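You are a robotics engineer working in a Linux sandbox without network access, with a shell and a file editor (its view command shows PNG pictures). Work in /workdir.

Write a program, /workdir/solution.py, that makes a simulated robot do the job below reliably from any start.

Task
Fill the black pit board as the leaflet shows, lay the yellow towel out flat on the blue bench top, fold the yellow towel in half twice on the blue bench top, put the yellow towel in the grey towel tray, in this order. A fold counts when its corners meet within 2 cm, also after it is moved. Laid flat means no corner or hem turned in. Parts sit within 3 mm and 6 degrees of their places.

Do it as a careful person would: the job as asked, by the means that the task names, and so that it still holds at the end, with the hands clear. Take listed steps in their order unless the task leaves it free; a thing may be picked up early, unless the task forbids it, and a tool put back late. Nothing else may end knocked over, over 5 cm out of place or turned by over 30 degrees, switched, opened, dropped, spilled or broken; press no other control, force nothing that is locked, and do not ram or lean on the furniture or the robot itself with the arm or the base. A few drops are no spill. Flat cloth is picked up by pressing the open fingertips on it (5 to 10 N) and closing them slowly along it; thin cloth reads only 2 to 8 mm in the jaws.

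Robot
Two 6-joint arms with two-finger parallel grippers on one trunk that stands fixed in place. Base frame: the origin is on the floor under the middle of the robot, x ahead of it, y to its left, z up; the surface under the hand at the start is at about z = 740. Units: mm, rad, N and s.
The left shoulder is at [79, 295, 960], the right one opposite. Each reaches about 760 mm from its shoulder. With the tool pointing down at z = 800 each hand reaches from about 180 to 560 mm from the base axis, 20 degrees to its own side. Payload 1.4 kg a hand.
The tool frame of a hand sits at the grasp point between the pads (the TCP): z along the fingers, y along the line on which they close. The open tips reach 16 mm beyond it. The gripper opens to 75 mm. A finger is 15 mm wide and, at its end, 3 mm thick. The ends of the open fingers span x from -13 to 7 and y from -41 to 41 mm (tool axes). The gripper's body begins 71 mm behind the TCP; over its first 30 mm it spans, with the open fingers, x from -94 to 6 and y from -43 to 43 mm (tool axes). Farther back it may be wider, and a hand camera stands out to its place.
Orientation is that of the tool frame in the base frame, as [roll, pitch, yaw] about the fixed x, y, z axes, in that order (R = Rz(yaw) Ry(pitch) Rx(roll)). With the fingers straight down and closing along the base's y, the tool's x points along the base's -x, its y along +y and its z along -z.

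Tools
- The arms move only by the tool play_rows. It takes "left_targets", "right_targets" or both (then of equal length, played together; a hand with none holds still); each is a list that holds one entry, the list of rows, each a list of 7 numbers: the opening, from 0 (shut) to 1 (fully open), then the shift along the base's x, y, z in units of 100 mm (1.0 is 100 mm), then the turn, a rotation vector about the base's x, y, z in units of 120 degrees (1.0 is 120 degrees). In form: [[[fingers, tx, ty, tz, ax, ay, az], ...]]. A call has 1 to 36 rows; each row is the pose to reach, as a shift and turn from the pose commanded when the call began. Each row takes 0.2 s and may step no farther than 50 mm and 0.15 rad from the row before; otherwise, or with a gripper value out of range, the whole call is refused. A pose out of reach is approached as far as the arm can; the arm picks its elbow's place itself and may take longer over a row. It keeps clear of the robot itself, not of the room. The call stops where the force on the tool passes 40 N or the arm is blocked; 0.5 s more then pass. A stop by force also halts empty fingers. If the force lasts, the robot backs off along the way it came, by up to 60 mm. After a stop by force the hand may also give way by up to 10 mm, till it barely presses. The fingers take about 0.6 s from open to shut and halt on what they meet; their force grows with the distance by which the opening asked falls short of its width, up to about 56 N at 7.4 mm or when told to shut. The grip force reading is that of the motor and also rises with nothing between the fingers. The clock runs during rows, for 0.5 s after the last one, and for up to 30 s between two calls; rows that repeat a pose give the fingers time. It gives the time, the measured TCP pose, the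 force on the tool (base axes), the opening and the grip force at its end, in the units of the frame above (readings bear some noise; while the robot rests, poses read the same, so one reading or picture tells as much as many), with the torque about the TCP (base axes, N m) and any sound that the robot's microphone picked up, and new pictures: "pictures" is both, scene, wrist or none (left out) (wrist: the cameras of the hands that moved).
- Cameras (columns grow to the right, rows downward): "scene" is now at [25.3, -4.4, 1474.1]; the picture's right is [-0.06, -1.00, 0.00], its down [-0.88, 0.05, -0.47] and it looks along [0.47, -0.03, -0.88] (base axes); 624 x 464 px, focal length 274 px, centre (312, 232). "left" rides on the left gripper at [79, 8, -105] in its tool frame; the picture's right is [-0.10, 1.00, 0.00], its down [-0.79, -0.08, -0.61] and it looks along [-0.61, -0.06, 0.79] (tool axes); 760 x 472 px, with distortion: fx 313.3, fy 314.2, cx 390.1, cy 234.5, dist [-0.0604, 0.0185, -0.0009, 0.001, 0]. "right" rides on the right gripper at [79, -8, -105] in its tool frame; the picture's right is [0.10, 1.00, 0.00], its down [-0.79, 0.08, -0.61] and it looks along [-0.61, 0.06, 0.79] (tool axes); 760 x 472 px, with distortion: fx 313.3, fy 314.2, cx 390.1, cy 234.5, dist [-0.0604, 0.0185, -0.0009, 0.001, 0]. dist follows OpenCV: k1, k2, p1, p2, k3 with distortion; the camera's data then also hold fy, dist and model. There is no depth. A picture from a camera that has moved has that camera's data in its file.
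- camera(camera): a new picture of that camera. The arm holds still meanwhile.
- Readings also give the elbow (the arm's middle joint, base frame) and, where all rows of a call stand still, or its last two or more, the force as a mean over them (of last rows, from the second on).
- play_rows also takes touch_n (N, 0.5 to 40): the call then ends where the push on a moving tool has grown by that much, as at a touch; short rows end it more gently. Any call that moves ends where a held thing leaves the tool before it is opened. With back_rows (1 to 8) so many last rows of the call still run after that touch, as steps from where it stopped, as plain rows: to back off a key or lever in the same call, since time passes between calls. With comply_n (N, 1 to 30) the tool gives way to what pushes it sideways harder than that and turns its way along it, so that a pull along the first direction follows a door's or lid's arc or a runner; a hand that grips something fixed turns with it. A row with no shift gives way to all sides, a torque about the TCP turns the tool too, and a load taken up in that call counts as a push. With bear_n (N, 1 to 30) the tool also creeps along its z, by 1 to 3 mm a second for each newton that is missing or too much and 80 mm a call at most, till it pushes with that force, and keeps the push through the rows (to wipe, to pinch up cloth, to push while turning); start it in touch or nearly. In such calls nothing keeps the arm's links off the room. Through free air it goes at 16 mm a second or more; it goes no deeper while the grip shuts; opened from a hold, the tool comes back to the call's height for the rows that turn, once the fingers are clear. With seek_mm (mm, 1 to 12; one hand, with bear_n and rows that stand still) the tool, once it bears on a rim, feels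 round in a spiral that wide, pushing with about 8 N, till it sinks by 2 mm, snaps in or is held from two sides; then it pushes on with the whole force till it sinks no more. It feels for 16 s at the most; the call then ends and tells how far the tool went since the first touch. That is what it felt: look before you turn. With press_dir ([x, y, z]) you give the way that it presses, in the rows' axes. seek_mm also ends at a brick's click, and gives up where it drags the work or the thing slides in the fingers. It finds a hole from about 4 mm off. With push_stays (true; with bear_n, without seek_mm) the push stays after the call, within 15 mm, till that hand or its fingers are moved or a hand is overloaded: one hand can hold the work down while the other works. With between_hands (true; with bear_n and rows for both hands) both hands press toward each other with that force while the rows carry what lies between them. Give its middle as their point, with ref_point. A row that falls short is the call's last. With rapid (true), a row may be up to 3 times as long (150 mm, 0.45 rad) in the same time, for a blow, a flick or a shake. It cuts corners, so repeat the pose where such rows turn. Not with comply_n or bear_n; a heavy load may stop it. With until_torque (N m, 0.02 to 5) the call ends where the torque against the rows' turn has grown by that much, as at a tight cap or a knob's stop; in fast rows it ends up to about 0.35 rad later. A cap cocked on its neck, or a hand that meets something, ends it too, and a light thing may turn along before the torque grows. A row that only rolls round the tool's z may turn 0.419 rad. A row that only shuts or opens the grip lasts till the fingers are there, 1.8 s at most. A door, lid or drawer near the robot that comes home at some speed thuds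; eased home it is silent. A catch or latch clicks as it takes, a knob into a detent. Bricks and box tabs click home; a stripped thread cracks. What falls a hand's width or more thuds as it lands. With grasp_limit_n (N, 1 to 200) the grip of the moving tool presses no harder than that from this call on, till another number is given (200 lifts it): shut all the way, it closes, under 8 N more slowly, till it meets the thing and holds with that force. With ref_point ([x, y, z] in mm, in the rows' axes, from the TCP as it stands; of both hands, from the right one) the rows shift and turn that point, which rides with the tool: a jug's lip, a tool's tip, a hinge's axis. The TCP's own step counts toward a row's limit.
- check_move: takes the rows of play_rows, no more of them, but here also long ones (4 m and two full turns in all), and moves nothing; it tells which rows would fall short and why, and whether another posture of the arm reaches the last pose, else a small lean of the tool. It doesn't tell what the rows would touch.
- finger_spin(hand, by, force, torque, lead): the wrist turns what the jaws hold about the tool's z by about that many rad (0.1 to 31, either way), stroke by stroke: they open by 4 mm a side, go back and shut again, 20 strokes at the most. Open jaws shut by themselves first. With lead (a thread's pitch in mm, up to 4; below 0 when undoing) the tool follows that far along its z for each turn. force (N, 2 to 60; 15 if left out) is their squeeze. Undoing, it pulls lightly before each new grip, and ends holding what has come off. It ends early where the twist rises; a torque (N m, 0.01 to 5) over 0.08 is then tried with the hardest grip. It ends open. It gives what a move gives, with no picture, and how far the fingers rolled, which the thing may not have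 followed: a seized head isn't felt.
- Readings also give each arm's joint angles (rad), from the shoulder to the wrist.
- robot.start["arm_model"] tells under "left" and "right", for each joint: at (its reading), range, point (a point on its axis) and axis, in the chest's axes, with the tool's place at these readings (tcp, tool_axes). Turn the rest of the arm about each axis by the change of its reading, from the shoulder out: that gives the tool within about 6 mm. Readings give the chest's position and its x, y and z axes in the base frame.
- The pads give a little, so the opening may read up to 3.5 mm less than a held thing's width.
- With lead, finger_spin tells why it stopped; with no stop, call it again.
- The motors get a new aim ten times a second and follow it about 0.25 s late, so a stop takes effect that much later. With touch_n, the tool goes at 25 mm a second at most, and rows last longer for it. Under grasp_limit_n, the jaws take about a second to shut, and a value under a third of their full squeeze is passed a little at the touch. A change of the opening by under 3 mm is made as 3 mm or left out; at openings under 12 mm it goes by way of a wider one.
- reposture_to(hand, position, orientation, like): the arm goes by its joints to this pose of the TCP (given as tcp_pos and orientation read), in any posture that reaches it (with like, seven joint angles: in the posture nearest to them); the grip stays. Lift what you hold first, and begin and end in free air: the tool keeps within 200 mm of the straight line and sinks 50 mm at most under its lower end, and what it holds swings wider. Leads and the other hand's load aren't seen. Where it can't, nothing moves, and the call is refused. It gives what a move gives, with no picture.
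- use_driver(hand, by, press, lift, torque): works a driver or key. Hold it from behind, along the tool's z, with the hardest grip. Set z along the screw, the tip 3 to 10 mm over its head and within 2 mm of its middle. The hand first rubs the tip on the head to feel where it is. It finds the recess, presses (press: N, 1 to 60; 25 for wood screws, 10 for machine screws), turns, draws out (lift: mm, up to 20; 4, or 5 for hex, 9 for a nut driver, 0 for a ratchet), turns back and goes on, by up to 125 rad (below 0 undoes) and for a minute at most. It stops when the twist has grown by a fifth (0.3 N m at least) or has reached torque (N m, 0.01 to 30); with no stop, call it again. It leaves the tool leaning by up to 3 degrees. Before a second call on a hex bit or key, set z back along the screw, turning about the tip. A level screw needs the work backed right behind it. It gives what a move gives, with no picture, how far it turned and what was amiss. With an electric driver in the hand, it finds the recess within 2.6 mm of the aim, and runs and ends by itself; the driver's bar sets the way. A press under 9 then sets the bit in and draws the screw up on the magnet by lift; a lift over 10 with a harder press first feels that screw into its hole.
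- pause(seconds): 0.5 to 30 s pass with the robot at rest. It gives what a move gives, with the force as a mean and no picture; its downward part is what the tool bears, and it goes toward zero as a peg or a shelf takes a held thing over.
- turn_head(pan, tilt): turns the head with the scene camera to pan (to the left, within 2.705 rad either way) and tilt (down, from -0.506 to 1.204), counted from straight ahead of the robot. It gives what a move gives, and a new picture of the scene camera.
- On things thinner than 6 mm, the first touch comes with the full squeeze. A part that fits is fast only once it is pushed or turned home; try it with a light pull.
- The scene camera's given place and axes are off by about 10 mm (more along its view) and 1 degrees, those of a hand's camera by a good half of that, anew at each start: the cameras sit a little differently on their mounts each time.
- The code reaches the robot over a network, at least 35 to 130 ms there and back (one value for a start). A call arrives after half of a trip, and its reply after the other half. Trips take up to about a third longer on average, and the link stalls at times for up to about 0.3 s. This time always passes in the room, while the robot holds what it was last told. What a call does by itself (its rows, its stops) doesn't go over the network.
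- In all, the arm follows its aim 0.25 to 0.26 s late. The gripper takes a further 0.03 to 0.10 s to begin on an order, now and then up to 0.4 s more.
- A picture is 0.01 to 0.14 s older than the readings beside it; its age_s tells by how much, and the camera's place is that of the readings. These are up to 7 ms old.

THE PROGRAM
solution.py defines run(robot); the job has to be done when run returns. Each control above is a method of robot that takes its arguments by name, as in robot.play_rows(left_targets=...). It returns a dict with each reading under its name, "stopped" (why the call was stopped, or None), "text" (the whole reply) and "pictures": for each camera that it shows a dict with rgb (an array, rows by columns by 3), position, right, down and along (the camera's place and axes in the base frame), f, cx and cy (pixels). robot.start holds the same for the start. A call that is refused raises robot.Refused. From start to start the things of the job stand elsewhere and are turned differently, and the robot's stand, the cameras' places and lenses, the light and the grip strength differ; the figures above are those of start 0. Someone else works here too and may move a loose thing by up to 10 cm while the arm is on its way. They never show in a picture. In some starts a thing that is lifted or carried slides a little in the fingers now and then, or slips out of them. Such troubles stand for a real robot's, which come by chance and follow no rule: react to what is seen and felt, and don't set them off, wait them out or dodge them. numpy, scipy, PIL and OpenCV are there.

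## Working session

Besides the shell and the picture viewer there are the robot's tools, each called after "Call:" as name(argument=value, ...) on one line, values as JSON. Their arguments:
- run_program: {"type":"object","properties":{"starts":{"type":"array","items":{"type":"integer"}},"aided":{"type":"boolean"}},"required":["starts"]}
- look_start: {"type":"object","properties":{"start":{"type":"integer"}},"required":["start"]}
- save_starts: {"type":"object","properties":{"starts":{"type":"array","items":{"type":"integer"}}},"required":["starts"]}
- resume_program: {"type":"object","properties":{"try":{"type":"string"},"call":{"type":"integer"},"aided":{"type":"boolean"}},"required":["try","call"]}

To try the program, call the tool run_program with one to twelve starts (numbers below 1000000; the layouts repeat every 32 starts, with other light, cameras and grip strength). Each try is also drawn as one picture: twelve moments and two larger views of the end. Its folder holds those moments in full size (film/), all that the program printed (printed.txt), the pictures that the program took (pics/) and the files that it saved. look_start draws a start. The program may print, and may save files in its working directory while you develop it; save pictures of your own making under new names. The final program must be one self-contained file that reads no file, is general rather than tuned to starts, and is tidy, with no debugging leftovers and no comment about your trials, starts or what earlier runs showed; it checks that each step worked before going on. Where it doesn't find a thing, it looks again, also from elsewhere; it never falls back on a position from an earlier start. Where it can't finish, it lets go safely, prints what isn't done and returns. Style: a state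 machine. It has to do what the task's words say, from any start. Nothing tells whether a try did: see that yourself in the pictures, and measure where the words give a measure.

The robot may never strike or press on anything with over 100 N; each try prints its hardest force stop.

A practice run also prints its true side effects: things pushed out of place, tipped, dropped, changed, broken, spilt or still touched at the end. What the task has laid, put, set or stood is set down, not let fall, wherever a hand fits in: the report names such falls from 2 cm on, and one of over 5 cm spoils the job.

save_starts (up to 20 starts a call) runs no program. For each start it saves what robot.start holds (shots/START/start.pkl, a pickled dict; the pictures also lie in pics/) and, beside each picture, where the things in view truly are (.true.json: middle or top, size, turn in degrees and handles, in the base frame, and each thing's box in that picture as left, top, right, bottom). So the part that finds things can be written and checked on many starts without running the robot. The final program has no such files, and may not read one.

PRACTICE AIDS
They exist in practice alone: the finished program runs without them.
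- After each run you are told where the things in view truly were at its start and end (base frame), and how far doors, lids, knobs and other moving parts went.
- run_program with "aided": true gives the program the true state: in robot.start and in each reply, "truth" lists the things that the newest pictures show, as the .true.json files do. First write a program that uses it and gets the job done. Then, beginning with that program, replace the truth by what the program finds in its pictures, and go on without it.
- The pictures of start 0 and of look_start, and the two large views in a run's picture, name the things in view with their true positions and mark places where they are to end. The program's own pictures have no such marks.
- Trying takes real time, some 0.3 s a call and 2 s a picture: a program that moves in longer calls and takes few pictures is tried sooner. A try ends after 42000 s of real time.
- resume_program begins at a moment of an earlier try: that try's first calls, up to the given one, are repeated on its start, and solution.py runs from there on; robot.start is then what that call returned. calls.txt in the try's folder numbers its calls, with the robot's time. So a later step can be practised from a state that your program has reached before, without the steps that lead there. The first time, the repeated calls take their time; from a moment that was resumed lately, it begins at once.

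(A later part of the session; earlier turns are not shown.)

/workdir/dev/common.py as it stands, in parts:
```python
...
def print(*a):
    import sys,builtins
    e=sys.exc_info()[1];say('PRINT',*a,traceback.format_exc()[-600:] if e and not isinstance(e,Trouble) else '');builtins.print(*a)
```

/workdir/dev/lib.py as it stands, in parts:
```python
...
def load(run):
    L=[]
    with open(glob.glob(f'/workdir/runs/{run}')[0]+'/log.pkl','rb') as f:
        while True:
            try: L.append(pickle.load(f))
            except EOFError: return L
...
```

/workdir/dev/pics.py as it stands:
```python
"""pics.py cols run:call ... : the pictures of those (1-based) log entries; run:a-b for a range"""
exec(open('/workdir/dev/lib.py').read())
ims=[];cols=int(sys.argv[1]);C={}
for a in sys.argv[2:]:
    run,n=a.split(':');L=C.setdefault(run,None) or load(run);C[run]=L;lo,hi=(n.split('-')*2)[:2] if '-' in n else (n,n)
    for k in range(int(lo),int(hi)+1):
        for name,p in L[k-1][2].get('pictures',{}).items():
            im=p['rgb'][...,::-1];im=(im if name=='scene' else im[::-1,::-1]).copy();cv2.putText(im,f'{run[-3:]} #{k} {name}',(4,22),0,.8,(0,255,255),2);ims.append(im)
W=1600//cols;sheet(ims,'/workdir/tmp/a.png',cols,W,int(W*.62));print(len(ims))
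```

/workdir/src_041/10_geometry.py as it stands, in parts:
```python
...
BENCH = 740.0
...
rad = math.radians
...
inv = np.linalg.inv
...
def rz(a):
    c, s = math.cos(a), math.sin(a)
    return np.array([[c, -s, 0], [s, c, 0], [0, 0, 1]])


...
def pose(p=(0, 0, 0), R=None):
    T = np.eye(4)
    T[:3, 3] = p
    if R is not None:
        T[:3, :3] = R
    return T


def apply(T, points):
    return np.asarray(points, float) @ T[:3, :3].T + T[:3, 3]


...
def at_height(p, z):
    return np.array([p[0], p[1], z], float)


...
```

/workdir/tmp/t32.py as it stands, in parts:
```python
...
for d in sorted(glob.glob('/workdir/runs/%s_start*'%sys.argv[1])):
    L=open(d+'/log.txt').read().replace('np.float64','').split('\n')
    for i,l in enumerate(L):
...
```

```bash
cd /workdir; cat src/40_models.py
```

```text
# ---------------------------------------------------------------- the things and their shapes

BENCH_BLUE, BLACK, IVORY = (100, 120, 146), (42, 42, 42), (195, 190, 178)
RED, BLUE, BRASS = (160, 35, 32), (38, 68, 135), (150, 120, 50)
ORANGE, GREEN, GREY, YELLOW = (200, 90, 20), (35, 105, 45), (165, 165, 165), (190, 155, 45)
STEEL, WHITE, PAPER, TRAY_GREY = (160, 155, 150), (225, 218, 210), (180, 176, 170), (118, 116, 112)
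MIRRORED, CHROME, ANY_BACKDROP = (85, 95, 110), (132, 122, 112), (130, 130, 140)

CAMERA_MOUNT = {
    "left": pose([79.2, 7.7, -104.3], rotm([-0.4964, -0.5474, 1.6017])),
    "right": pose([79.2, -7.7, -103.8], rotm([-0.5335, -0.4838, 1.4152])),
}


def finger_pieces(colour):
    knee = [[7.3, 6.7, -12.2], [7.3, 1.0, -12.2], [-21.0, 0.2, -2.4], [-17.0, 4.2, -2.4]]
    tip = [[6.5, 2.5, 15.8], [5.4, 0.1, 16.4], [-5.2, 0.0, 15.8], [-5.2, 1.5, 15.8]]
    root = [[8.3, 20.6, -48.0], [-43.0, 1.8, -27.2], [8.3, 22, -55], [8.3, 2, -55], [-56, 3, -55], [-56, 20, -55]]
    return {s: [Solid(np.array(knee + end) * [1, s, 1], colour) for end in (tip, root)] for s in (1, -1)}


FINGER_MASKS = finger_pieces(None)
FINGERS = finger_pieces(BLACK)
PALM = [block((-94, 10), (-75, 75), (-90, -46))]


def gripper(T, width, fingers=FINGER_MASKS):
    """The gripper at tool pose T as (solids, pose) pairs."""
    return [(PALM, T)] + [(fingers[s], T @ pose([0, s * width / 2, 0])) for s in (1, -1)]


PLATE, PEG_TOP, WIDE_PEG_TOP, TUBE_TOP = 14.0, 38.5, 30.5, 46.0


def board_solids():
    rims = ((0.75, 2), (0, 4), (0, 12), (1.5, PLATE))
    plate = [[i * (118 - b), j * (74 - b), z] for b, z in rims for i in (-1, 1) for j in (-1, 1)]
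    solids = [Solid(plate, BLACK), turned([(17.8, PLATE), (17.8, 28), (15.3, WIDE_PEG_TOP)], IVORY, (0, -38))]
    for x, colour in ((-84, RED), (84, BLUE)):
        for y in (-40, 40):
            solids.append(turned([(27, PLATE), (27, PLATE + 0.2)], colour, (x, y)))
            solids.append(turned([(12, PLATE), (12, 36), (9.5, PEG_TOP)], IVORY, (x, y)))
    tubes = ((-38, ORANGE), (0, GREEN), (38, GREY))
    return solids + [turned([(12, PLATE), (12, TUBE_TOP)], colour, (x, 42)) for x, colour in tubes]


def nut_solids(colour):
    """A flange and a hexagon whose flats face the nut's x."""
    corners = rings([(20.9, 5), (20.9, 17.3)], 6, turn=rad(30))
    return [turned([(23, 0), (23, 5)], colour), Solid(np.vstack([corners, rings([(17.5, 20)], 36)]), colour)]


def socket_solids():
    return [
        turned([(21.4, -0.2), (21.4, -0.1)], (85, 83, 80), sides=6),
        turned([(24.9, -0.1), (24.9, 0)], STEEL),
        turned([(25, 0), (25, 27)], MIRRORED, traced=False),
        turned([(24.9, 27), (24.9, 27.3)], STEEL),
        turned([(16, 27.3), (16, 42)], STEEL),
        block((-6.3, 6.3), (-6.3, 6.3), (42, 42.2), (20, 20, 20)),
    ]


def marker_solids():
    barrel = turned([(6.4, 0), (7.4, 1.5), (7.4, 88.3)], ORANGE, sides=24)
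    return [barrel, turned([(7.9, 88.3), (7.9, 124), (6.4, 126)], WHITE, sides=24)]


def valve_tool_solids():
    handle = turned([(5.2, 0), (6.7, 2), (6.7, 59), (4.7, 62)], GREEN, sides=24)
    return [handle, turned([(1.8, 62), (1.8, 90)], STEEL, sides=12)]


def tester_solids():
    head = turned([(6.5, 107.7), (8.6, 114), (8.6, 121), (5, 126.5), (2, 128)], BLACK, sides=24)
    barrel = Solid(rings([(4.9, 0.5), (4.9, 107.7)], 24), CHROME, shiny=True)
    clip = Solid(block((-2, 2), (4, 8.5), (63, 101)).points, CHROME, shiny=True)
    nipple = moved(turned([(4, 7), (4, 15)], BRASS, sides=12), pose([0, 0, 117], rx(rad(90))))
    return [barrel, clip, nipple, head]


def tray_solids():
    def slab(bottom, top):
        return np.vstack([rings([(9, bottom), (9, top)], 16, (i * 104, j * 99)) for i in (-1, 1) for j in (-1, 1)])

    return [Solid(slab(0, 24.5), MIRRORED, traced=False), Solid(slab(24.5, 25), TRAY_GREY)]


def tray_walls():
    along_y = [block((side * 109, side * 113), (-108, 108), (0, 25)) for side in (1, -1)]
    return along_y + [block((-113, 113), (side * 104, side * 108), (0, 25)) for side in (1, -1)]


def leaflet_solids():
    """A sheet that leans back over its foot; its x points away from the reader."""
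    sheet = [[x + d, y, z] for x, z in ((-96.5, 0), (43.5, 265)) for y in (-210, 210) for d in (0, 3)]
    return [Solid(sheet, PAPER), block((-93, 96.5), (-210, 210), (0, 2), PAPER)]


BENCH_TOP = [block((-350, 350), (-650, 650), (-0.5, 0), BENCH_BLUE)]
WALLS = [block((350, 450), (-2000, 2000), (-700, 1500)), block((-1500, 450), (650, 750), (-700, 1500))]
TRAY_WALLS = tray_walls()
DECK = [block((-78, 161), (-426, 426), (867, 868), BLACK)]
SHOULDERS = [block((-200, 95), (side * 230, side * 520), (869, 960)) for side in (1, -1)]
PLATFORM = [block((-300, 172), (-440, 440), (798, 870)), block((-300, 120), (-200, 200), (0, 798))]
HEAD_POLE = [block((-90, 60), (-60, 60), (860, 1520))]


class Thing:
    """A rigid thing, and its pose once it has been seen.

    On its floor it has one of the poses `rests`, turned any way. In the first of them, which is the usual one, it
    looks the same after a turn by `period`.
    """

    def __init__(self, name, solids, period=360, rests=(pose(),)):
        self.name, self.solids, self.period, self.rests = name, solids, rad(period), rests
        self.T, self.floor = None, BENCH
        points = apply(rests[0], np.vstack([solid.points for solid in solids]))
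        self.radius, self.height = norm(points[:, :2], axis=1).max(), points[:, 2].max()

    def rest(self, T):
        """The resting pose that is most like T."""
        return min(self.rests, key=lambda rest: abs(rest[2, 2] - T[2, 2]))

    @contextlib.contextmanager
    def supposed(self, T):
        """Plan as if it had another pose."""
        actual, self.T = self.T, T
        try:
            yield
        finally:
            self.T = actual

    def is_on_plate(self):
        return self.floor > BENCH

    def has_fallen(self):
        return self.rest(self.T) is not self.rests[0]

    def at(self, p, turn, rest=None):
        return pose(at_height(p, self.floor), rz(turn)) @ (self.rests[0] if rest is None else rest)

    def spot(self, T=None):
        """Where it rests and how it is turned."""
        T = self.T if T is None else T
        foot = T @ inv(self.rest(T))
        return at_height(foot[:3, 3], self.floor), bearing(foot[:3, 0])

    def middle(self, T=None):
        return apply((self.T if T is None else T) @ inv(self.rests[0]), [0, 0, self.height / 2])


def tipped(solids, tilt):
    """The pose of a thing that has tipped over by so many degrees."""
    points, turn = np.vstack([solid.points for solid in solids]), ry(rad(tilt))
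    return pose([-turn[0, 2] * points[:, 2].max() / 2, 0, -(points @ turn[2]).min()], turn)


class Ring(Thing):
    """A nut or the socket: it goes over a peg and is held from above, clear of its flange."""

    leeway = 6  # how far above its seat it may be let go

    def __init__(self, name, solids, period, width, flange, side_tilt, pegs, peg_top):
        super().__init__(name, solids, period, (pose(), tipped(solids, 180), tipped(solids, side_tilt)))
        self.width, self.widest, self.flange = width, 2 * self.radius, flange
        self.depth, self.clear = peg_top - PLATE, 50
        self.seats, self.seat = [np.array([x, y, PLATE]) for x, y in pegs], None
        centres = rings([(self.radius - 10, 10), (width / 2 - 8, self.height - 10)], 8)
        self.balls = np.c_[centres, np.full(16, 10)]

    def girth(self, T):
        """Its width in jaws that take it where it rests at T."""
        return self.width if self.rest(T) is self.rests[0] else self.widest


class Pen(Thing):
    """A tool that stands in a tube; its z runs from its lower to its upper end, past two places to hold it."""

    leeway = 17

    def __init__(self, name, solids, width, grips, tube):
        self.length = max(solid.high[2] for solid in solids)
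        super().__init__(name, solids, 360, (pose([-self.length / 2, 0, width / 2], ry(rad(90))),))
        self.width, self.widest, self.grips = width, width + 3, grips
        self.depth, self.clear = TUBE_TOP - PLATE, self.length - grips[1] + 22
        self.seats, self.seat = [np.array([tube, 42, PLATE])], None
        self.balls = np.array([[0, 0, z, width / 2] for z in np.linspace(width / 2, self.length - 6, 12)])

    def girth(self, _):
        return self.width


def kit():
    """The loose parts in the order of the leaflet."""
    nuts = [
        Ring(f"{name} wheel nut", nut_solids(colour), 60, 36, 5, 112, [(x, -40), (x, 40)], PEG_TOP)
        for name, colour, x in (("red", RED, -84), ("blue", BLUE, 84))
        for _ in range(2)
    ]
    return nuts + [
        Ring("socket", socket_solids(), 90, 32, 27.3, 90, [(0, -38)], WIDE_PEG_TOP),
        Pen("valve tool", valve_tool_solids(), 13, (14, 51), 0),
        Pen("paint marker", marker_solids(), 15, (28, 72), -38),
        Pen("pressure tester", tester_solids(), 12, (28, 68), 38),
    ]
```

```bash
cd /workdir; sed 's/np.float64//g; s/array//g; s/, /,/g' runs/041_start460/log.txt | awk '{ n=substr($3,2)+0; if (n>181 && n<225 || n>408&&n<427 || n>523&&n<584) print }' | cut -c1-150; python dev/pics.py 3 041_start460:186-189 041_start460:198-201 041_start460:419-421
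```

```text
 974 211.8 #182 pick l w31.4 hold [17.5  0.  42.2] tilt -29.9
1000 216.3 #184 sight_seat (True,'l w31.4 hold [18.3  0.2 42.2] tilt -29.7',([  3.3,-26.9, 59.7]))
1007 217.5 #186 sight_seat (True,'l w31.4 hold [19.2  0.4 41.2] tilt -30.4',([ -0.3,-37.1, 46.2]))
1013 218.4 #188 sight_seat (True,'l w31.4 hold [18.4  0.4 41.9] tilt -29.8',([ -0.7,-37.5, 35.5]))
1028 220.6 #190 lower ((12.7),([-6.1, 0. , 2.2]))
1044 223.0 #193 sight_seat (True,'l w31.4 hold [20.3  0.6 40.2] tilt -31.9',([ -0.8,-39. , 74.4]))
1051 224.1 #195 sight_seat (True,'l w31.4 hold [21.6  0.7 38.8] tilt -32.8',([ -0.1,-33.3, 45.3]))
1058 225.1 #197 sight_seat (True,'l w31.4 hold [23.   0.7 37.2] tilt -33.8',([  1.1,-37.5, 42.5]))
1064 226.0 #199 sight_seat (True,'l w31.4 hold [23.4  0.7 36.8] tilt -34.1',([  1. ,-38. , 38.4]))
1078 228.1 #201 lower ((17.1),([ 0. ,-0.2, 3.8]))
1273 251.1 #209 lower ((17.1),([ 0.1,-0.5, 1.6]))
1290 253.5 #212 sight_seat (True,'l w31.4 hold [25.6  0.8 35. ] tilt -37.8',([ -1.2,-38.7, 75.3]))
1297 254.6 #214 sight_seat (True,'l w31.4 hold [26.   0.9 34.6] tilt -38.2',([  1.7,-32.6, 39.2]))
1303 255.5 #216 sight_seat (True,'l w31.4 hold [26.4  0.9 34.1] tilt -38.4',([  1. ,-37.7, 42.8]))
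1309 256.5 #218 sight_seat (True,'l w31.4 hold [26.4  1.  34.2] tilt -38.3',([  0.9,-41. , 44.1]))
1316 257.6 #220 sight_seat (True,'l w31.4 hold [26.6  1.1 33.8] tilt -38.4',([ -0.4,-36.3, 37.9]))
1323 258.6 #222 sight_seat (True,'l w31.4 hold [26.6  1.  33.9] tilt -38.5',([ -0.3,-38.6, 36.7]))
1339 260.7 #224 lower ((17.7),([-1.4,-0.7, 1.1]))
3549 556.0 #410 sight_seat (True,'l w31.5 hold [23.5 -0.1 39.4] tilt -39.5',([-10.1,-34.1, 68.9]))
3555 557.2 #412 sight_seat (True,'l w31.5 hold [24.2 -0.1 38.5] tilt -39.9',([ -3.4,-35.3, 45.7]))
3562 558.2 #414 sight_seat (True,'l w31.5 hold [24.2 -0.1 38.3] tilt -39.9',([  0.4,-39. , 39.9]))
3568 559.2 #416 sight_seat (True,'l w31.5 hold [24.6 -0.1 37.9] tilt -40.2',([  1.1,-38.5, 39.1]))
3575 560.1 #418 sight_seat (True,'l w31.5 hold [24.3 -0.1 38.3] tilt -40.0',([  1.6,-37.9, 36.6]))
3581 561.0 #420 sight_seat (True,'l w31.5 hold [24.2 -0.  38.3] tilt -40.0',([  1.5,-38.3, 36.5]))
3603 564.2 #423 lower ((1.3),([-5.6, 0.2, 3.5]))
3622 567.3 #426 seat ('socket',(([ 0.8, 0.5,21. ]),0,[579.0,300.0,763.0],98.0),(0.88),[('red',None),('red',(0.93)),('blu',(0.67)),('blu',None),('soc',
4332 695.5 #524 hand_over l w13.1 hold [21.9 -0.  73.3] tilt -20.2
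4370 701.7 #526 sight_seat (True,'l w13.1 hold [21.9 -0.  73.3] tilt -20.2',([38. ,42.7,87. ]))
4378 702.8 #528 sight_seat (True,'l w13.1 hold [21.9 -0.  73.3] tilt -20.2',([39.3,42. ,60. ]))
4386 703.7 #530 sight_seat (True,'l w13.1 hold [21.9 -0.  73.3] tilt -20.2',([39.2,41.2,57.8]))
4396 704.6 #532 sight_seat (True,'l w13.1 hold [21.9 -0.  73.3] tilt -20.2',([39.1,41.2,57.8]))
4407 705.6 #534 sight_seat (True,'l w13.1 hold [21.9 -0.  73.3] tilt -20.2',([39.1,40.9,57.7]))
4417 706.5 #536 sight_seat (True,'l w13.1 hold [21.9 -0.  73.3] tilt -20.2',([39.1,40.7,57.6]))
4417 706.5 #536 lower ((43.5),([ 0.5,-0.4, 9. ]))
4434 709.0 #539 sight_seat (True,'l w13.1 hold [19.3 -0.  74.2] tilt -17.9',([34.5,39.2,93.4]))
4444 710.6 #541 sight_seat (True,'l w13.1 hold [19.3 -0.  74.2] tilt -17.9',([37.6,41.9,58.8]))
4468 713.7 #544 lower ((18.0),([0.5,0.1,5.8]))
4488 716.1 #547 sight_seat (True,'l w13.1 hold [24.4 -0.  72.3] tilt -22.5',([38.5,40.9,90.3]))
4496 717.2 #549 sight_seat (True,'l w13.1 hold [24.4 -0.  72.3] tilt -22.5',([38.7,40.9,62.8]))
4503 718.1 #551 sight_seat (True,'l w13.1 hold [24.4 -0.  72.3] tilt -22.5',([38.5,40.1,57.4]))
4512 719.1 #553 sight_seat (True,'l w13.1 hold [24.4 -0.  72.3] tilt -22.5',([38.4,40. ,57.3]))
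4523 720.0 #555 sight_seat (True,'l w13.1 hold [24.4 -0.  72.3] tilt -22.5',([38.4,39.9,57.3]))
4533 720.9 #557 sight_seat (True,'l w13.1 hold [24.4 -0.  72.3] tilt -22.5',([38.3,39.7,57.4]))
4533 720.9 #557 lower ((43.3),([ 1.8,-0.1, 5.1]))
4550 723.4 #560 sight_seat (True,'l w13.1 hold [16.7 -0.  75. ] tilt -15.6',([36. ,39.3,93.9]))
4559 725.0 #562 sight_seat (True,'l w13.1 hold [16.7 -0.  75. ] tilt -15.6',([37.8,41.8,61.1]))
4568 726.1 #564 sight_seat (True,'l w13.1 hold [16.7 -0.  75. ] tilt -15.6',([39.3,39.7,55. ]))
4576 727.0 #566 sight_seat (True,'l w13.1 hold [16.7 -0.  75. ] tilt -15.6',([39.1,39.3,54.3]))
4584 727.9 #568 sight_seat (True,'l w13.1 hold [16.7 -0.  75. ] tilt -15.6',([38.5,38.9,49.1]))
4593 728.8 #570 sight_seat (True,'l w13.1 hold [16.7 -0.  75. ] tilt -15.6',([38.5,39. ,51.6]))
4620 731.9 #573 lower ((23.2),([-0.6, 0. , 8.8]))
4642 734.8 #576 sight_seat (True,'l w13.0 hold [26.9 -0.  71.2] tilt -24.8',([34.4,47. ,87. ]))
4649 735.9 #578 sight_seat (True,'l w13.0 hold [26.9 -0.  71.2] tilt -24.8',([35.2,41.1,63.3]))
4656 736.9 #580 sight_seat (True,'l w13.0 hold [26.9 -0.  71.2] tilt -24.8',([37.5,41.4,57.2]))
4676 739.0 #582 lower ((41.5),([-2.4,-0.4, 8.9]))
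4687 740.3 #583 seat TROUBLE the pressure tester did not go home
4687 740.3 #583 seat_part TROUBLE the pressure tester did not go home
4687 740.3 #583 PRINT Setback: the pressure tester did not go home. 
4
```

View /workdir/tmp/a.png

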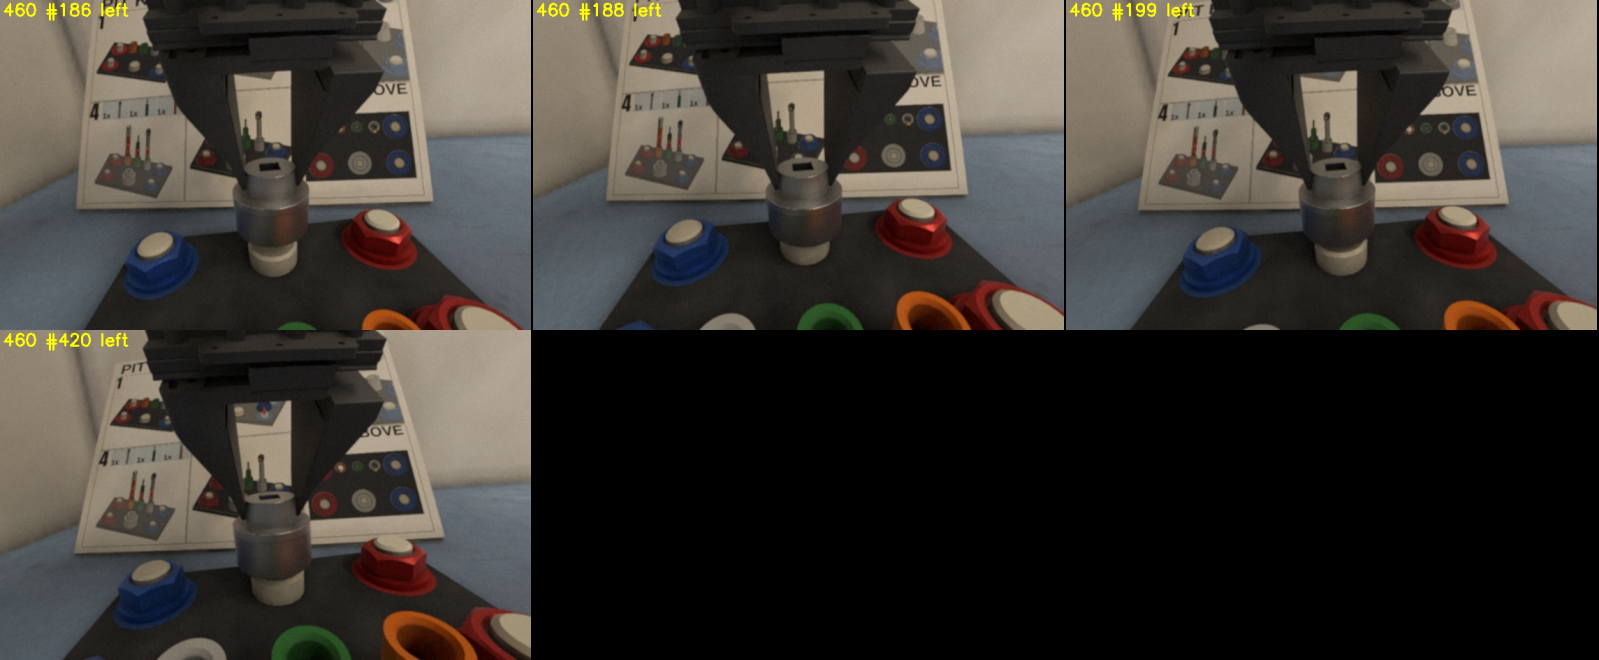

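```bash
cd /workdir; cat src/30_vision.py
```

```text
# ---------------------------------------------------------------- pictures and outline fitting


def tone(rgb):
    """Brightness and two colour ratios on a log scale, so that contrasts outlast the light."""
    log = np.log(np.asarray(rgb, np.float32) + 10)
    return np.stack([0.6 * log.mean(-1), log[..., 0] - log[..., 1], log[..., 2] - log[..., 1]], -1)


class Solid:
    """A convex piece of a thing. With no colour it only hides what lies behind it; a shiny one has vague rims."""

    def __init__(self, points, colour=None, traced=True, shiny=False):
        points = np.array(points, float)
        hull = ConvexHull(points)
        self.points = points[hull.vertices]
        self.planes = np.unique(hull.equations.round(5), axis=0)
        self.low, self.high = self.points.min(0), self.points.max(0)
        self.centre = (self.low + self.high) / 2
        self.radius = norm(self.points - self.centre, axis=1).max()
        self.tone = np.full(3, np.nan) if colour is None else tone(colour)
        self.traced, self.shiny = traced and colour is not None, shiny

    def depth(self, origin, rays):
        """How far each unit ray runs till it meets the piece."""
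        depth = np.full(len(rays), np.inf)
        middle = self.centre - origin
        near = np.flatnonzero(middle @ middle - (rays @ middle) ** 2 < self.radius**2)
        if len(near):
            slope = rays[near] @ self.planes[:, :3].T
            reach = -(self.planes[:, :3] @ origin + self.planes[:, 3]) / np.where(slope == 0, 1e-12, slope)
            enter = np.where(slope < 0, reach, -np.inf).max(1)
            leave = np.where(slope >= 0, reach, np.inf).min(1)
            depth[near] = np.where((enter < leave) & (leave > 0), enter, np.inf)
        return depth


def rings(profile, sides, at=(0, 0), turn=0.0):
    a = turn + np.arange(sides) * 2 * math.pi / sides
    return np.vstack([np.c_[at[0] + r * np.cos(a), at[1] + r * np.sin(a), np.full(sides, z)] for r, z in profile])


def turned(profile, colour, at=(0, 0), sides=36, traced=True):
    """An upright round piece from (radius, height) pairs."""
    return Solid(rings(profile, sides, at), colour, traced)


def block(xs, ys, zs, colour=None, traced=True):
    return Solid(list(itertools.product(xs, ys, zs)), colour, traced)


def moved(solid, T):
    result = copy.copy(solid)
    result.points, result.centre = apply(T, solid.points), apply(T, solid.centre)
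    result.low, result.high = result.points.min(0), result.points.max(0)
    result.planes = solid.planes @ inv(T)
    return result


def first_hit(things, origin, rays):
    """Distance to, identity of and tone of what each ray meets among (solids, pose) pairs."""
    depth = np.full(len(rays), np.inf)
    which = np.zeros(len(rays), np.int64)
    tones = np.full((len(rays), 3), np.nan)
    for solids, T in things:
        start, along = (origin - T[:3, 3]) @ T[:3, :3], rays @ T[:3, :3]
        for solid in solids:
            d = solid.depth(start, along)
            nearer = d < depth
            depth[nearer], which[nearer], tones[nearer] = d[nearer], id(solid), solid.tone
    return depth, which, tones


class View:
    """A picture, the pose of its camera, and the known things that it shows."""

    def __init__(self, picture, T, things=()):
        self.rgb = picture["rgb"].astype(np.float32)
        self.tones = tone(cv2.GaussianBlur(self.rgb, (0, 0), 0.7))
        self.size = np.array(self.rgb.shape[1::-1])
        self.focal = np.array([picture["f"], picture.get("fy", picture["f"])])
        self.centre = np.array([picture["cx"], picture["cy"]]) - 0.5
        self.dist = np.array(picture.get("dist", np.zeros(5)), float)
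        self.T = T
        self.things = list(things)

    @property
    def eye(self):
        return self.T[:3, 3]

    def among(self, things):
        """The same view with more known things in it."""
        view = copy.copy(self)
        view.things = self.things + list(things)
        return view

    def pixels(self, local):
        """Pixels of points given in the camera's axes."""
        xy = local[..., :2] / np.maximum(local[..., 2:], 1e-3)
        x, y = xy[..., 0], xy[..., 1]
        r2 = np.minimum(x * x + y * y, 3.0)
        k1, k2, p1, p2, k3 = self.dist
        bend = 1 + r2 * (k1 + r2 * (k2 + r2 * k3))
        u = x * bend + 2 * p1 * x * y + p2 * (r2 + 2 * x * x)
        v = y * bend + 2 * p2 * x * y + p1 * (r2 + 2 * y * y)
        return np.stack([u, v], -1) * self.focal + self.centre

    def project(self, points):
        return self.pixels((np.asarray(points, float) - self.eye) @ self.T[:3, :3])

    def rays(self, uv):
        flat = ((np.asarray(uv, float) - self.centre) / self.focal).reshape(-1, 1, 2)
        xy = cv2.undistortPoints(flat, np.eye(3), self.dist).reshape(-1, 2)
        return (unit(np.c_[xy, np.ones(len(xy))]) @ self.T[:3, :3].T).reshape(np.shape(uv)[:-1] + (3,))

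    def on_plane(self, uv, z):
        rays = self.rays(uv)
        return self.eye + rays * (z - self.eye[2]) / np.minimum(rays[..., 2:], -1e-3)

    def shows(self, uv, rim=3):
        return ((uv > rim) & (uv < self.size - 1 - rim)).all(-1)

    def sample(self, image, uv):
        return cv2.remap(image, uv.astype(np.float32), None, cv2.INTER_LINEAR, borderMode=cv2.BORDER_REPLICATE)


class Outline:
    """Points on the visible rims of a thing, with their normals and the contrast expected there."""

    def __init__(self, view, solids, T, spacing=3.5, behind=None, clear=2.0):
        to_camera = inv(view.T) @ T
        points, outward, owner = [np.zeros((0, 3))], [np.zeros((0, 2))], [np.zeros(0, np.int64)]
        for solid in solids:
            local = apply(to_camera, solid.points)
            if not solid.traced or local[:, 2].min() < 8:
                continue
            flat = local[:, :2] / local[:, 2:] * view.focal[0]
            ring = cv2.convexHull(flat.astype(np.float32), returnPoints=False).ravel()
            ring = np.r_[ring, ring[0]]
            steps = np.diff(flat[ring], axis=0)
            run = np.r_[0, np.cumsum(norm(steps, axis=1))]
            s = np.arange(spacing / 2, run[-1], max(spacing, run[-1] / 300))
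            k = np.searchsorted(run, s, "right") - 1
            share = ((s - run[k]) / (run[k + 1] - run[k]))[:, None]
            points.append(solid.points[ring[k]] * (1 - share) + solid.points[ring[k + 1]] * share)
            outward.append(unit(steps[k])[:, ::-1] * [1, -1])
            owner.append(np.full(len(s), id(solid)))
        points, outward, owner = np.vstack(points), np.vstack(outward), np.concatenate(owner)
        local = apply(to_camera, points)
        shown = view.shows(view.pixels(local), 5)
        points, outward, owner, local = points[shown], outward[shown], owner[shown], local[shown]
        aside = np.c_[outward, np.zeros(len(local))] * local[:, 2:] / view.focal[0]
        rays = unit(np.vstack([local - aside, local + aside, local + clear * aside])) @ view.T[:3, :3].T
        depth, which, tones = first_hit(view.things + [(solids, T)], view.eye, rays)
        if behind is not None:
            tones[np.isinf(depth)] = tone(behind)
        inner, outer, beyond = tones.reshape(3, -1, 3)
        good = (which[: len(owner)] == owner) & (norm(inner - outer, axis=1) > 0.1) & ~np.isnan(beyond[:, 0])
        good &= depth.reshape(3, -1)[1] > norm(local, axis=1) - 6
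        self.points, self.owner, self.contrast = points[good], owner[good], (inner - outer)[good]
        self.uv = view.pixels(local[good])
        along = view.pixels((local + aside[:, [1, 0, 2]] * [1, -1, 0])[good]) - self.uv
        self.normal = unit(along)[:, ::-1] * [-1, 1]
        self.shiny = np.isin(self.owner, [id(solid) for solid in solids if solid.shiny])
        self.contrast[self.shiny & (abs(self.contrast[:, 0]) < 0.35), 0] = 0
        self.vagueness = np.where(self.shiny, np.maximum(1.5, 1.1 * view.focal[0] / local[good, 2]), 1.0)

    def search(self, view, reach):
        """For each point, how far along its normal the expected contrast lies, and how clear it is."""
        if not len(self.uv):
            return np.zeros(0), np.zeros(0)
        s = np.arange(-reach - 3, reach + 3.01, 0.5)
        line = self.uv[:, None] + s[:, None] * self.normal[:, None]
        size = norm(self.contrast, axis=1) + 1e-6
        profile = np.einsum("nsc,nc->ns", view.sample(view.tones, line), self.contrast / size[:, None])
        drop = (profile[:, :-6] - profile[:, 6:]) / (np.minimum(size, 0.7) / self.vagueness).clip(0.1)[:, None]
        peak = (drop[:, 3:-3] >= drop[:, 2:-4]) & (drop[:, 3:-3] > drop[:, 4:-2])
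        strength = np.tanh(2.5 * drop[:, 3:-3]) * peak
        best = (strength * np.exp(-0.5 * (s[6:-6] / reach) ** 2)).argmax(1)
        found, clarity = s[6:-6][best], strength[np.arange(len(best)), best]
        fine = np.arange(-3, 3.01, 0.5)
        for _ in range(2):
            rgb = view.sample(view.rgb, self.uv[:, None] + (found[:, None] + fine)[..., None] * self.normal[:, None])
            slope = np.einsum("nsc,nc->ns", -np.diff(rgb, axis=1), unit(rgb[:, 2] - rgb[:, -3]))
            weight = np.maximum(slope, 0) ** 2 * np.exp(-0.5 * ((fine[1:] - 0.25) / 2) ** 2) + 1e-9
            found = found + ~self.shiny * (weight @ (fine[1:] - 0.25)) / weight.sum(1)
        return found, np.where(clarity > 0.3, clarity, 0)


def slopes(view, blur):
    """Half-size maps of the tones' slopes along columns and rows, with their size evened out."""
    small = cv2.GaussianBlur(cv2.pyrDown(view.tones), (0, 0), 0.7)
    both = np.dstack([cv2.Sobel(small, -1, 1, 0), cv2.Sobel(small, -1, 0, 1)]) / 8
    both /= norm(both, axis=2, keepdims=True) + 0.04
    return cv2.GaussianBlur(both, (0, 0), blur)


def slide(view, solids, guesses, reach, behind=None, blur=1.0):
    """Slide the outline of each guessed pose over the picture; (score, pose) pairs, the best first."""
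    r = int(reach / 2) + 1
    padded = np.pad(slopes(view, blur), ((r, r), (r, r), (0, 0)))
    grid = np.mgrid[-r : r + 1, -r : r + 1]
    fade = 1 - 0.15 * (grid**2).sum(0) / r**2
    results = []
    for T in guesses:
        outline = Outline(view, solids, T, 3.0, behind)
        if len(outline.uv) < 12:
            continue
        score = np.zeros((2 * r + 1, 2 * r + 1), np.float32)
        wanted = -(outline.normal[:, :, None] * unit(outline.contrast)[:, None]).reshape(-1, 6).astype(np.float32)
        picks = np.unique(np.linspace(0, len(wanted) - 1, 220).astype(int))
        for (u, v), w in zip((outline.uv[picks] / 2).round().astype(int), wanted[picks]):
            score += padded[v : v + 2 * r + 1, u : u + 2 * r + 1] @ w
        v, u = np.unravel_index((score * fade).argmax(), score.shape)
        middle = apply(T, outline.points.mean(0))
        before, after = unit(middle - view.eye), view.rays(view.project(middle) + 2.0 * np.array([u - r, v - r]))
        swing = pose(view.eye) @ pose(R=rotm(np.cross(before, after))) @ pose(-view.eye)
        results.append((score[v, u] * fade[v, u] / (len(picks) + 10), swing @ T))
    return sorted(results, key=lambda result: -result[0])


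class Fit:
    """The pose of a thing that best explains its outlines in some views.

    The prior is a pose and the spread, in its own axes, of three shifts (mm) and turns (degrees).
    """

    def __init__(self, views, solids, T, spread, prior=None, reaches=(8, 5, 3, 2, 2), behind=None):
        prior = T if prior is None else prior
        stiffness = np.diag(1 / (np.array(spread) * [1, 1, 1, rad(1), rad(1), rad(1)]) ** 2)
        self.T, self.share, self.count, self.cov, self.edges = T, 0.0, 0, inv(stiffness), []
        for reach in reaches:
            self.edges = []
            for view in views:
                outline = Outline(view, solids, self.T, behind=behind)
                found, clarity = outline.search(view, reach)
                self.edges.append((view, outline, outline.uv + found[:, None] * outline.normal, clarity))
            clarity = np.concatenate([edge[3] for edge in self.edges])
            if (clarity > 0).sum() < 8:
                self.share = 0.0
                return
            for _ in range(3):
                miss = self.misses(self.T)
                steps = np.diag([0.01, 0.01, 0.01, 1e-4, 1e-4, 1e-4])
                J = np.array([(self.misses(nudged(self.T, d)) - miss) / d.sum() for d in steps]).T
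                weight = clarity / (1 + (miss / (0.3 * reach)) ** 2) ** 2
                information = (J.T * weight) @ J + stiffness
                pull = J.T @ (weight * miss) - stiffness @ offset(self.T, prior)
                self.T = nudged(self.T, -np.linalg.solve(information, pull))
            agree = (abs(self.misses(self.T)) < 1.2) & (clarity > 0)
            self.share, self.count, self.cov = agree.mean(), int(agree.sum()), inv(information)

    def misses(self, T):
        misses = [(v.project(apply(T, o.points)) - uv) * o.normal / o.vagueness[:, None] for v, o, uv, _ in self.edges]
        return np.vstack(misses).sum(1)
```

```bash
cd /workdir; cat > tmp/u1.py <<'P'
exec(open('/workdir/dev/lib.py').read())
L=load(sys.argv[1]);name=sys.argv[2]
for rg in sys.argv[3:]:
  a,b=map(int,rg.split('-'))
  for n in range(a,b+1):
    c,k,r,st=L[n-1]
    t=[t for t in r.get('truth',[]) if t['name'].endswith(name)]
    bd=[t for t in r.get('truth',[]) if t['name']=='black pit board']
    if t and bd and r.get('pictures'):
        B=pose(at_height(bd[0]['centre'],BENCH),rz(rad(bd[0]['yaw'])))
        print(n,[(apply(inv(B),x['centre']).round(1).tolist(),x['tilt']) for x in t],t[0].get('yaw'),r['left_gripper_width'],r['right_gripper_width'])
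print(t and t[0])
P
python tmp/u1.py 041_start460 socket 182-224 298-316 408-426; python tmp/u1.py 041_start460 tester 524-583
```

```text
Traceback (most recent call last):
  File "/workdir/tmp/u1.py", line 11, in <module>
    print(n,[(apply(inv(B),x['centre']).round(1).tolist(),x['tilt']) for x in t],t[0].get('yaw'),r['left_gripper_width'],r['right_gripper_width'])
                                                                                                 ~^^^^^^^^^^^^^^^^^^^^^^
KeyError: 'left_gripper_width'
Traceback (most recent call last):
  File "/workdir/tmp/u1.py", line 11, in <module>
    print(n,[(apply(inv(B),x['centre']).round(1).tolist(),x['tilt']) for x in t],t[0].get('yaw'),r['left_gripper_width'],r['right_gripper_width'])
                                                                                                 ~^^^^^^^^^^^^^^^^^^^^^^
KeyError: 'left_gripper_width'
```

```bash
cd /workdir; sed -i "s/,r\['left_gripper_width'\],r\['right_gripper_width'\]/,round(st['left']['width'],1),round(st['right']['width'],1)/" tmp/u1.py; python tmp/u1.py 041_start460 socket 182-224 298-316 408-426; python tmp/u1.py 041_start460 tester 524-583
```

```text
184 [([3.0, -28.7, 81.0], 3)] -83.0 31.4 50.0
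186 [([-0.6, -40.3, 67.0], 1)] -83.0 31.4 50.0
188 [([-0.3, -38.3, 55.0], 0)] -83.0 31.4 50.0
193 [([-0.9, -42.3, 95.0], 0)] -83.0 31.4 50.0
195 [([-0.3, -38.3, 66.0], 1)] -83.0 31.4 50.0
197 [([1.1, -42.6, 61.0], 2)] -83.0 31.4 50.0
199 [([0.9, -43.6, 57.0], 3)] -83.0 31.4 50.0
212 [([-1.5, -46.2, 95.0], 1)] -83.0 31.4 50.0
214 [([1.4, -40.6, 59.0], 2)] -83.0 31.4 50.0
216 [([0.7, -45.5, 63.0], 3)] -83.0 31.4 50.0
218 [([0.3, -48.5, 64.0], 4)] -83.0 31.4 50.0
220 [([-0.2, -44.4, 57.0], 3)] -83.0 31.4 50.0
222 [([-0.5, -46.4, 56.0], 3)] -83.0 31.4 50.0
300 [([-3.9, -34.8, 89.0], 2)] 174.0 31.5 50.0
302 [([-1.2, -37.2, 57.0], 0)] 174.0 31.5 50.0
304 [([3.2, -41.9, 62.0], 2)] 174.0 31.5 50.0
310 [([2.1, -42.7, 97.0], 1)] -171.0 31.5 50.0
312 [([5.3, -41.1, 59.0], 1)] -171.0 31.5 50.0
314 [([4.2, -42.0, 59.0], 2)] -171.0 31.5 50.0
410 [([-9.8, -34.0, 90.0], 1)] 98.0 31.5 50.0
412 [([-3.2, -36.9, 67.0], 1)] 98.0 31.5 50.0
414 [([0.4, -40.4, 61.0], 0)] 98.0 31.5 50.0
416 [([1.4, -40.6, 60.0], 0)] 97.0 31.5 50.0
418 [([1.5, -39.6, 58.0], 0)] 98.0 31.5 50.0
420 [([1.5, -39.6, 58.0], 0)] 98.0 31.5 50.0
426 [([0.8, -37.5, 35.0], 0)] 96.0 41.6 50.0
{'name': 'wheel nut socket', 'centre': [616.0, 306.0, 775.0], 'size': [50.0, 51.0, 42.0], 'yaw': 96.0, 'tilt': 0, 'foot_top_z': [754.0, 796.0]}
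526 [([39.4, 35.9, 139.0], 1)] 108.0 13.1 35.2
528 [([40.2, 34.7, 112.0], 2)] 108.0 13.1 35.2
530 [([40.1, 33.7, 110.0], 2)] 108.0 13.1 35.2
532 [([40.1, 33.7, 110.0], 1)] 108.0 13.1 35.2
534 [([39.1, 33.9, 110.0], 1)] 108.0 13.1 35.2
536 [([39.1, 33.9, 110.0], 1)] 108.0 13.1 35.2
539 [([35.0, 33.5, 146.0], 3)] 108.0 13.1 35.2
541 [([39.2, 34.9, 111.0], 4)] 108.0 13.1 35.2
547 [([39.0, 32.9, 143.0], 1)] 108.0 13.1 35.2
549 [([39.1, 33.9, 115.0], 1)] 108.0 13.1 35.2
551 [([39.0, 32.9, 110.0], 1)] 108.0 13.1 35.2
553 [([39.0, 32.9, 110.0], 1)] 108.0 13.1 35.2
555 [([39.0, 32.9, 110.0], 1)] 108.0 13.1 35.2
557 [([39.0, 32.9, 110.0], 1)] 108.0 13.1 35.2
560 [([37.1, 34.2, 146.0], 6)] 108.0 13.1 35.2
562 [([38.4, 36.0, 113.0], 6)] 108.0 13.1 35.2
564 [([40.2, 34.7, 107.0], 6)] 108.0 13.1 35.2
566 [([40.1, 33.7, 106.0], 6)] 108.0 13.1 35.2
568 [([39.1, 33.9, 101.0], 6)] 108.0 13.1 35.2
570 [([39.1, 33.9, 104.0], 6)] 108.0 13.1 35.2
576 [([35.6, 37.4, 140.0], 2)] 108.0 13.0 35.2
578 [([36.0, 33.3, 116.0], 4)] 108.0 13.0 35.2
580 [([38.0, 33.0, 110.0], 3)] 108.0 13.0 35.2
{'name': 'tyre pressure tester', 'centre': [533.0, 334.0, 865.0], 'size': [17.0, 23.0, 128.0], 'yaw': 108.0, 'tilt': 4, 'foot_top_z': [801.0, 930.0]}
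```

```bash
cd /workdir; python tmp/u1.py 041_start460 tester 510-524 605-622; python - <<'P'
exec(open('/workdir/dev/lib.py').read())
L=load('041_start460')
for n in list(range(511,526))+list(range(606,622)):
    c,k,r,st=L[n-1];print(n,c,[kk for kk in k if 'targets' in kk],r.get('left_gripper_width'),r.get('right_gripper_width'),r.get('left_ft_force'),r.get('right_ft_force'),list(r.get('pictures',{})))
P
python dev/pics.py 3 041_start460:511-526 041_start460:608-617
```

```text
511 [([-592.8, 294.4, 25.0], 89)] 4.0 23.7 11.2
513 [([-357.4, 309.8, 85.0], 76)] 135.0 23.7 11.2
515 [([-357.4, 309.8, 85.0], 76)] 135.0 35.7 11.2
517 [([-357.4, 309.8, 85.0], 76)] 135.0 35.7 11.2
519 [([-357.4, 309.8, 85.0], 75)] 135.0 35.7 11.2
606 [([-277.4, 289.4, 22.0], 87)] 150.0 50.0 11.1
608 [([-208.4, 298.9, 92.0], 39)] 172.0 50.0 11.1
610 [([-208.4, 298.9, 92.0], 39)] 172.0 36.0 11.1
612 [([-208.4, 298.9, 92.0], 39)] 172.0 36.0 11.1
614 [([-212.2, 300.5, 86.0], 41)] 170.0 36.1 11.1
{'name': 'tyre pressure tester', 'centre': [-42.0, 118.0, 176.0], 'size': [17.0, 23.0, 128.0], 'yaw': -82.0, 'tilt': 116, 'foot_top_z': [136.0, 216.0]}
511 camera [] None None None None ['right']
512 play_rows ['right_targets'] 23.7 11.2 [-0.5, 0.6, -0.4] [-0.6, -0.5, 0.8] []
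513 camera [] None None None None ['right']
514 play_rows ['left_targets'] 35.7 11.2 [-1.2, 0.2, 0.6] [0.2, -0.7, -0.1] []
515 camera [] None None None None ['left']
516 play_rows ['left_targets'] 35.7 11.2 [0.0, 0.9, 0.2] [-0.6, -0.3, -0.2] []
517 camera [] None None None None ['left']
518 play_rows ['left_targets'] 35.7 11.2 [0.3, 0.5, 0.6] [-0.4, -0.2, -0.6] []
519 camera [] None None None None ['left']
520 play_rows ['left_targets'] 35.7 11.2 [-0.2, 1.2, 0.3] [-0.7, -1.0, -0.7] []
521 play_rows ['left_targets'] 13.1 11.2 [0.1, 0.8, 0.7] [-0.2, -0.6, 0.4] []
522 play_rows ['right_targets'] 13.1 35.2 [-1.0, -0.1, 0.3] [0.8, -0.1, -0.2] []
523 play_rows ['right_targets'] 13.1 35.2 [-0.1, 0.7, 0.3] [-0.5, 0.2, -0.8] []
524 play_rows ['right_targets'] 13.1 35.2 [0.6, 0.0, -0.1] [-0.4, 1.0, 0.4] []
525 play_rows ['left_targets'] 13.1 35.2 [-2.7, 0.2, -0.8] [1.0, -0.8, 0.9] []
606 camera [] None None None None ['right']
607 play_rows ['right_targets'] 50.0 11.1 [-0.1, 0.1, -0.1] [-0.8, 0.7, -1.5] []
608 camera [] None None None None ['right']
609 play_rows ['left_targets'] 36.0 11.1 [-0.4, 0.5, -0.3] [-0.6, 0.1, -0.5] []
610 camera [] None None None None ['left']
611 play_rows ['left_targets'] 36.0 11.1 [-0.6, -0.1, 0.0] [-0.6, -0.4, -1.1] []
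612 camera [] None None None None ['left']
613 play_rows ['left_targets'] 36.1 11.1 [-0.8, 0.6, 3.1] [-0.3, 1.3, -0.4] []
614 camera [] None None None None ['left']
615 play_rows ['left_targets'] 36.1 11.1 [0.6, -0.3, 1.0] [-0.1, 0.8, -0.7] []
616 play_rows ['left_targets'] 36.2 11.1 [0.8, -2.0, 1.8] [0.2, 0.9, -0.8] []
617 play_rows ['left_targets'] 20.8 11.2 [-1.3, -1.1, 1.7] [-1.4, 1.0, -0.9] []
618 play_rows ['left_targets'] 21.2 11.3 [0.1, 0.3, 0.3] [-0.8, -1.0, -0.9] []
619 play_rows ['right_targets'] 21.1 11.2 [-0.3, -0.3, -1.2] [0.7, 0.3, 0.6] []
620 play_rows ['right_targets'] 21.1 11.1 [-0.1, -2.1, -1.9] [-2.3, -0.7, 0.8] []
621 play_rows ['right_targets'] 21.2 0.0 [-0.6, -0.8, -2.1] [0.9, 0.9, -0.1] []
10
```

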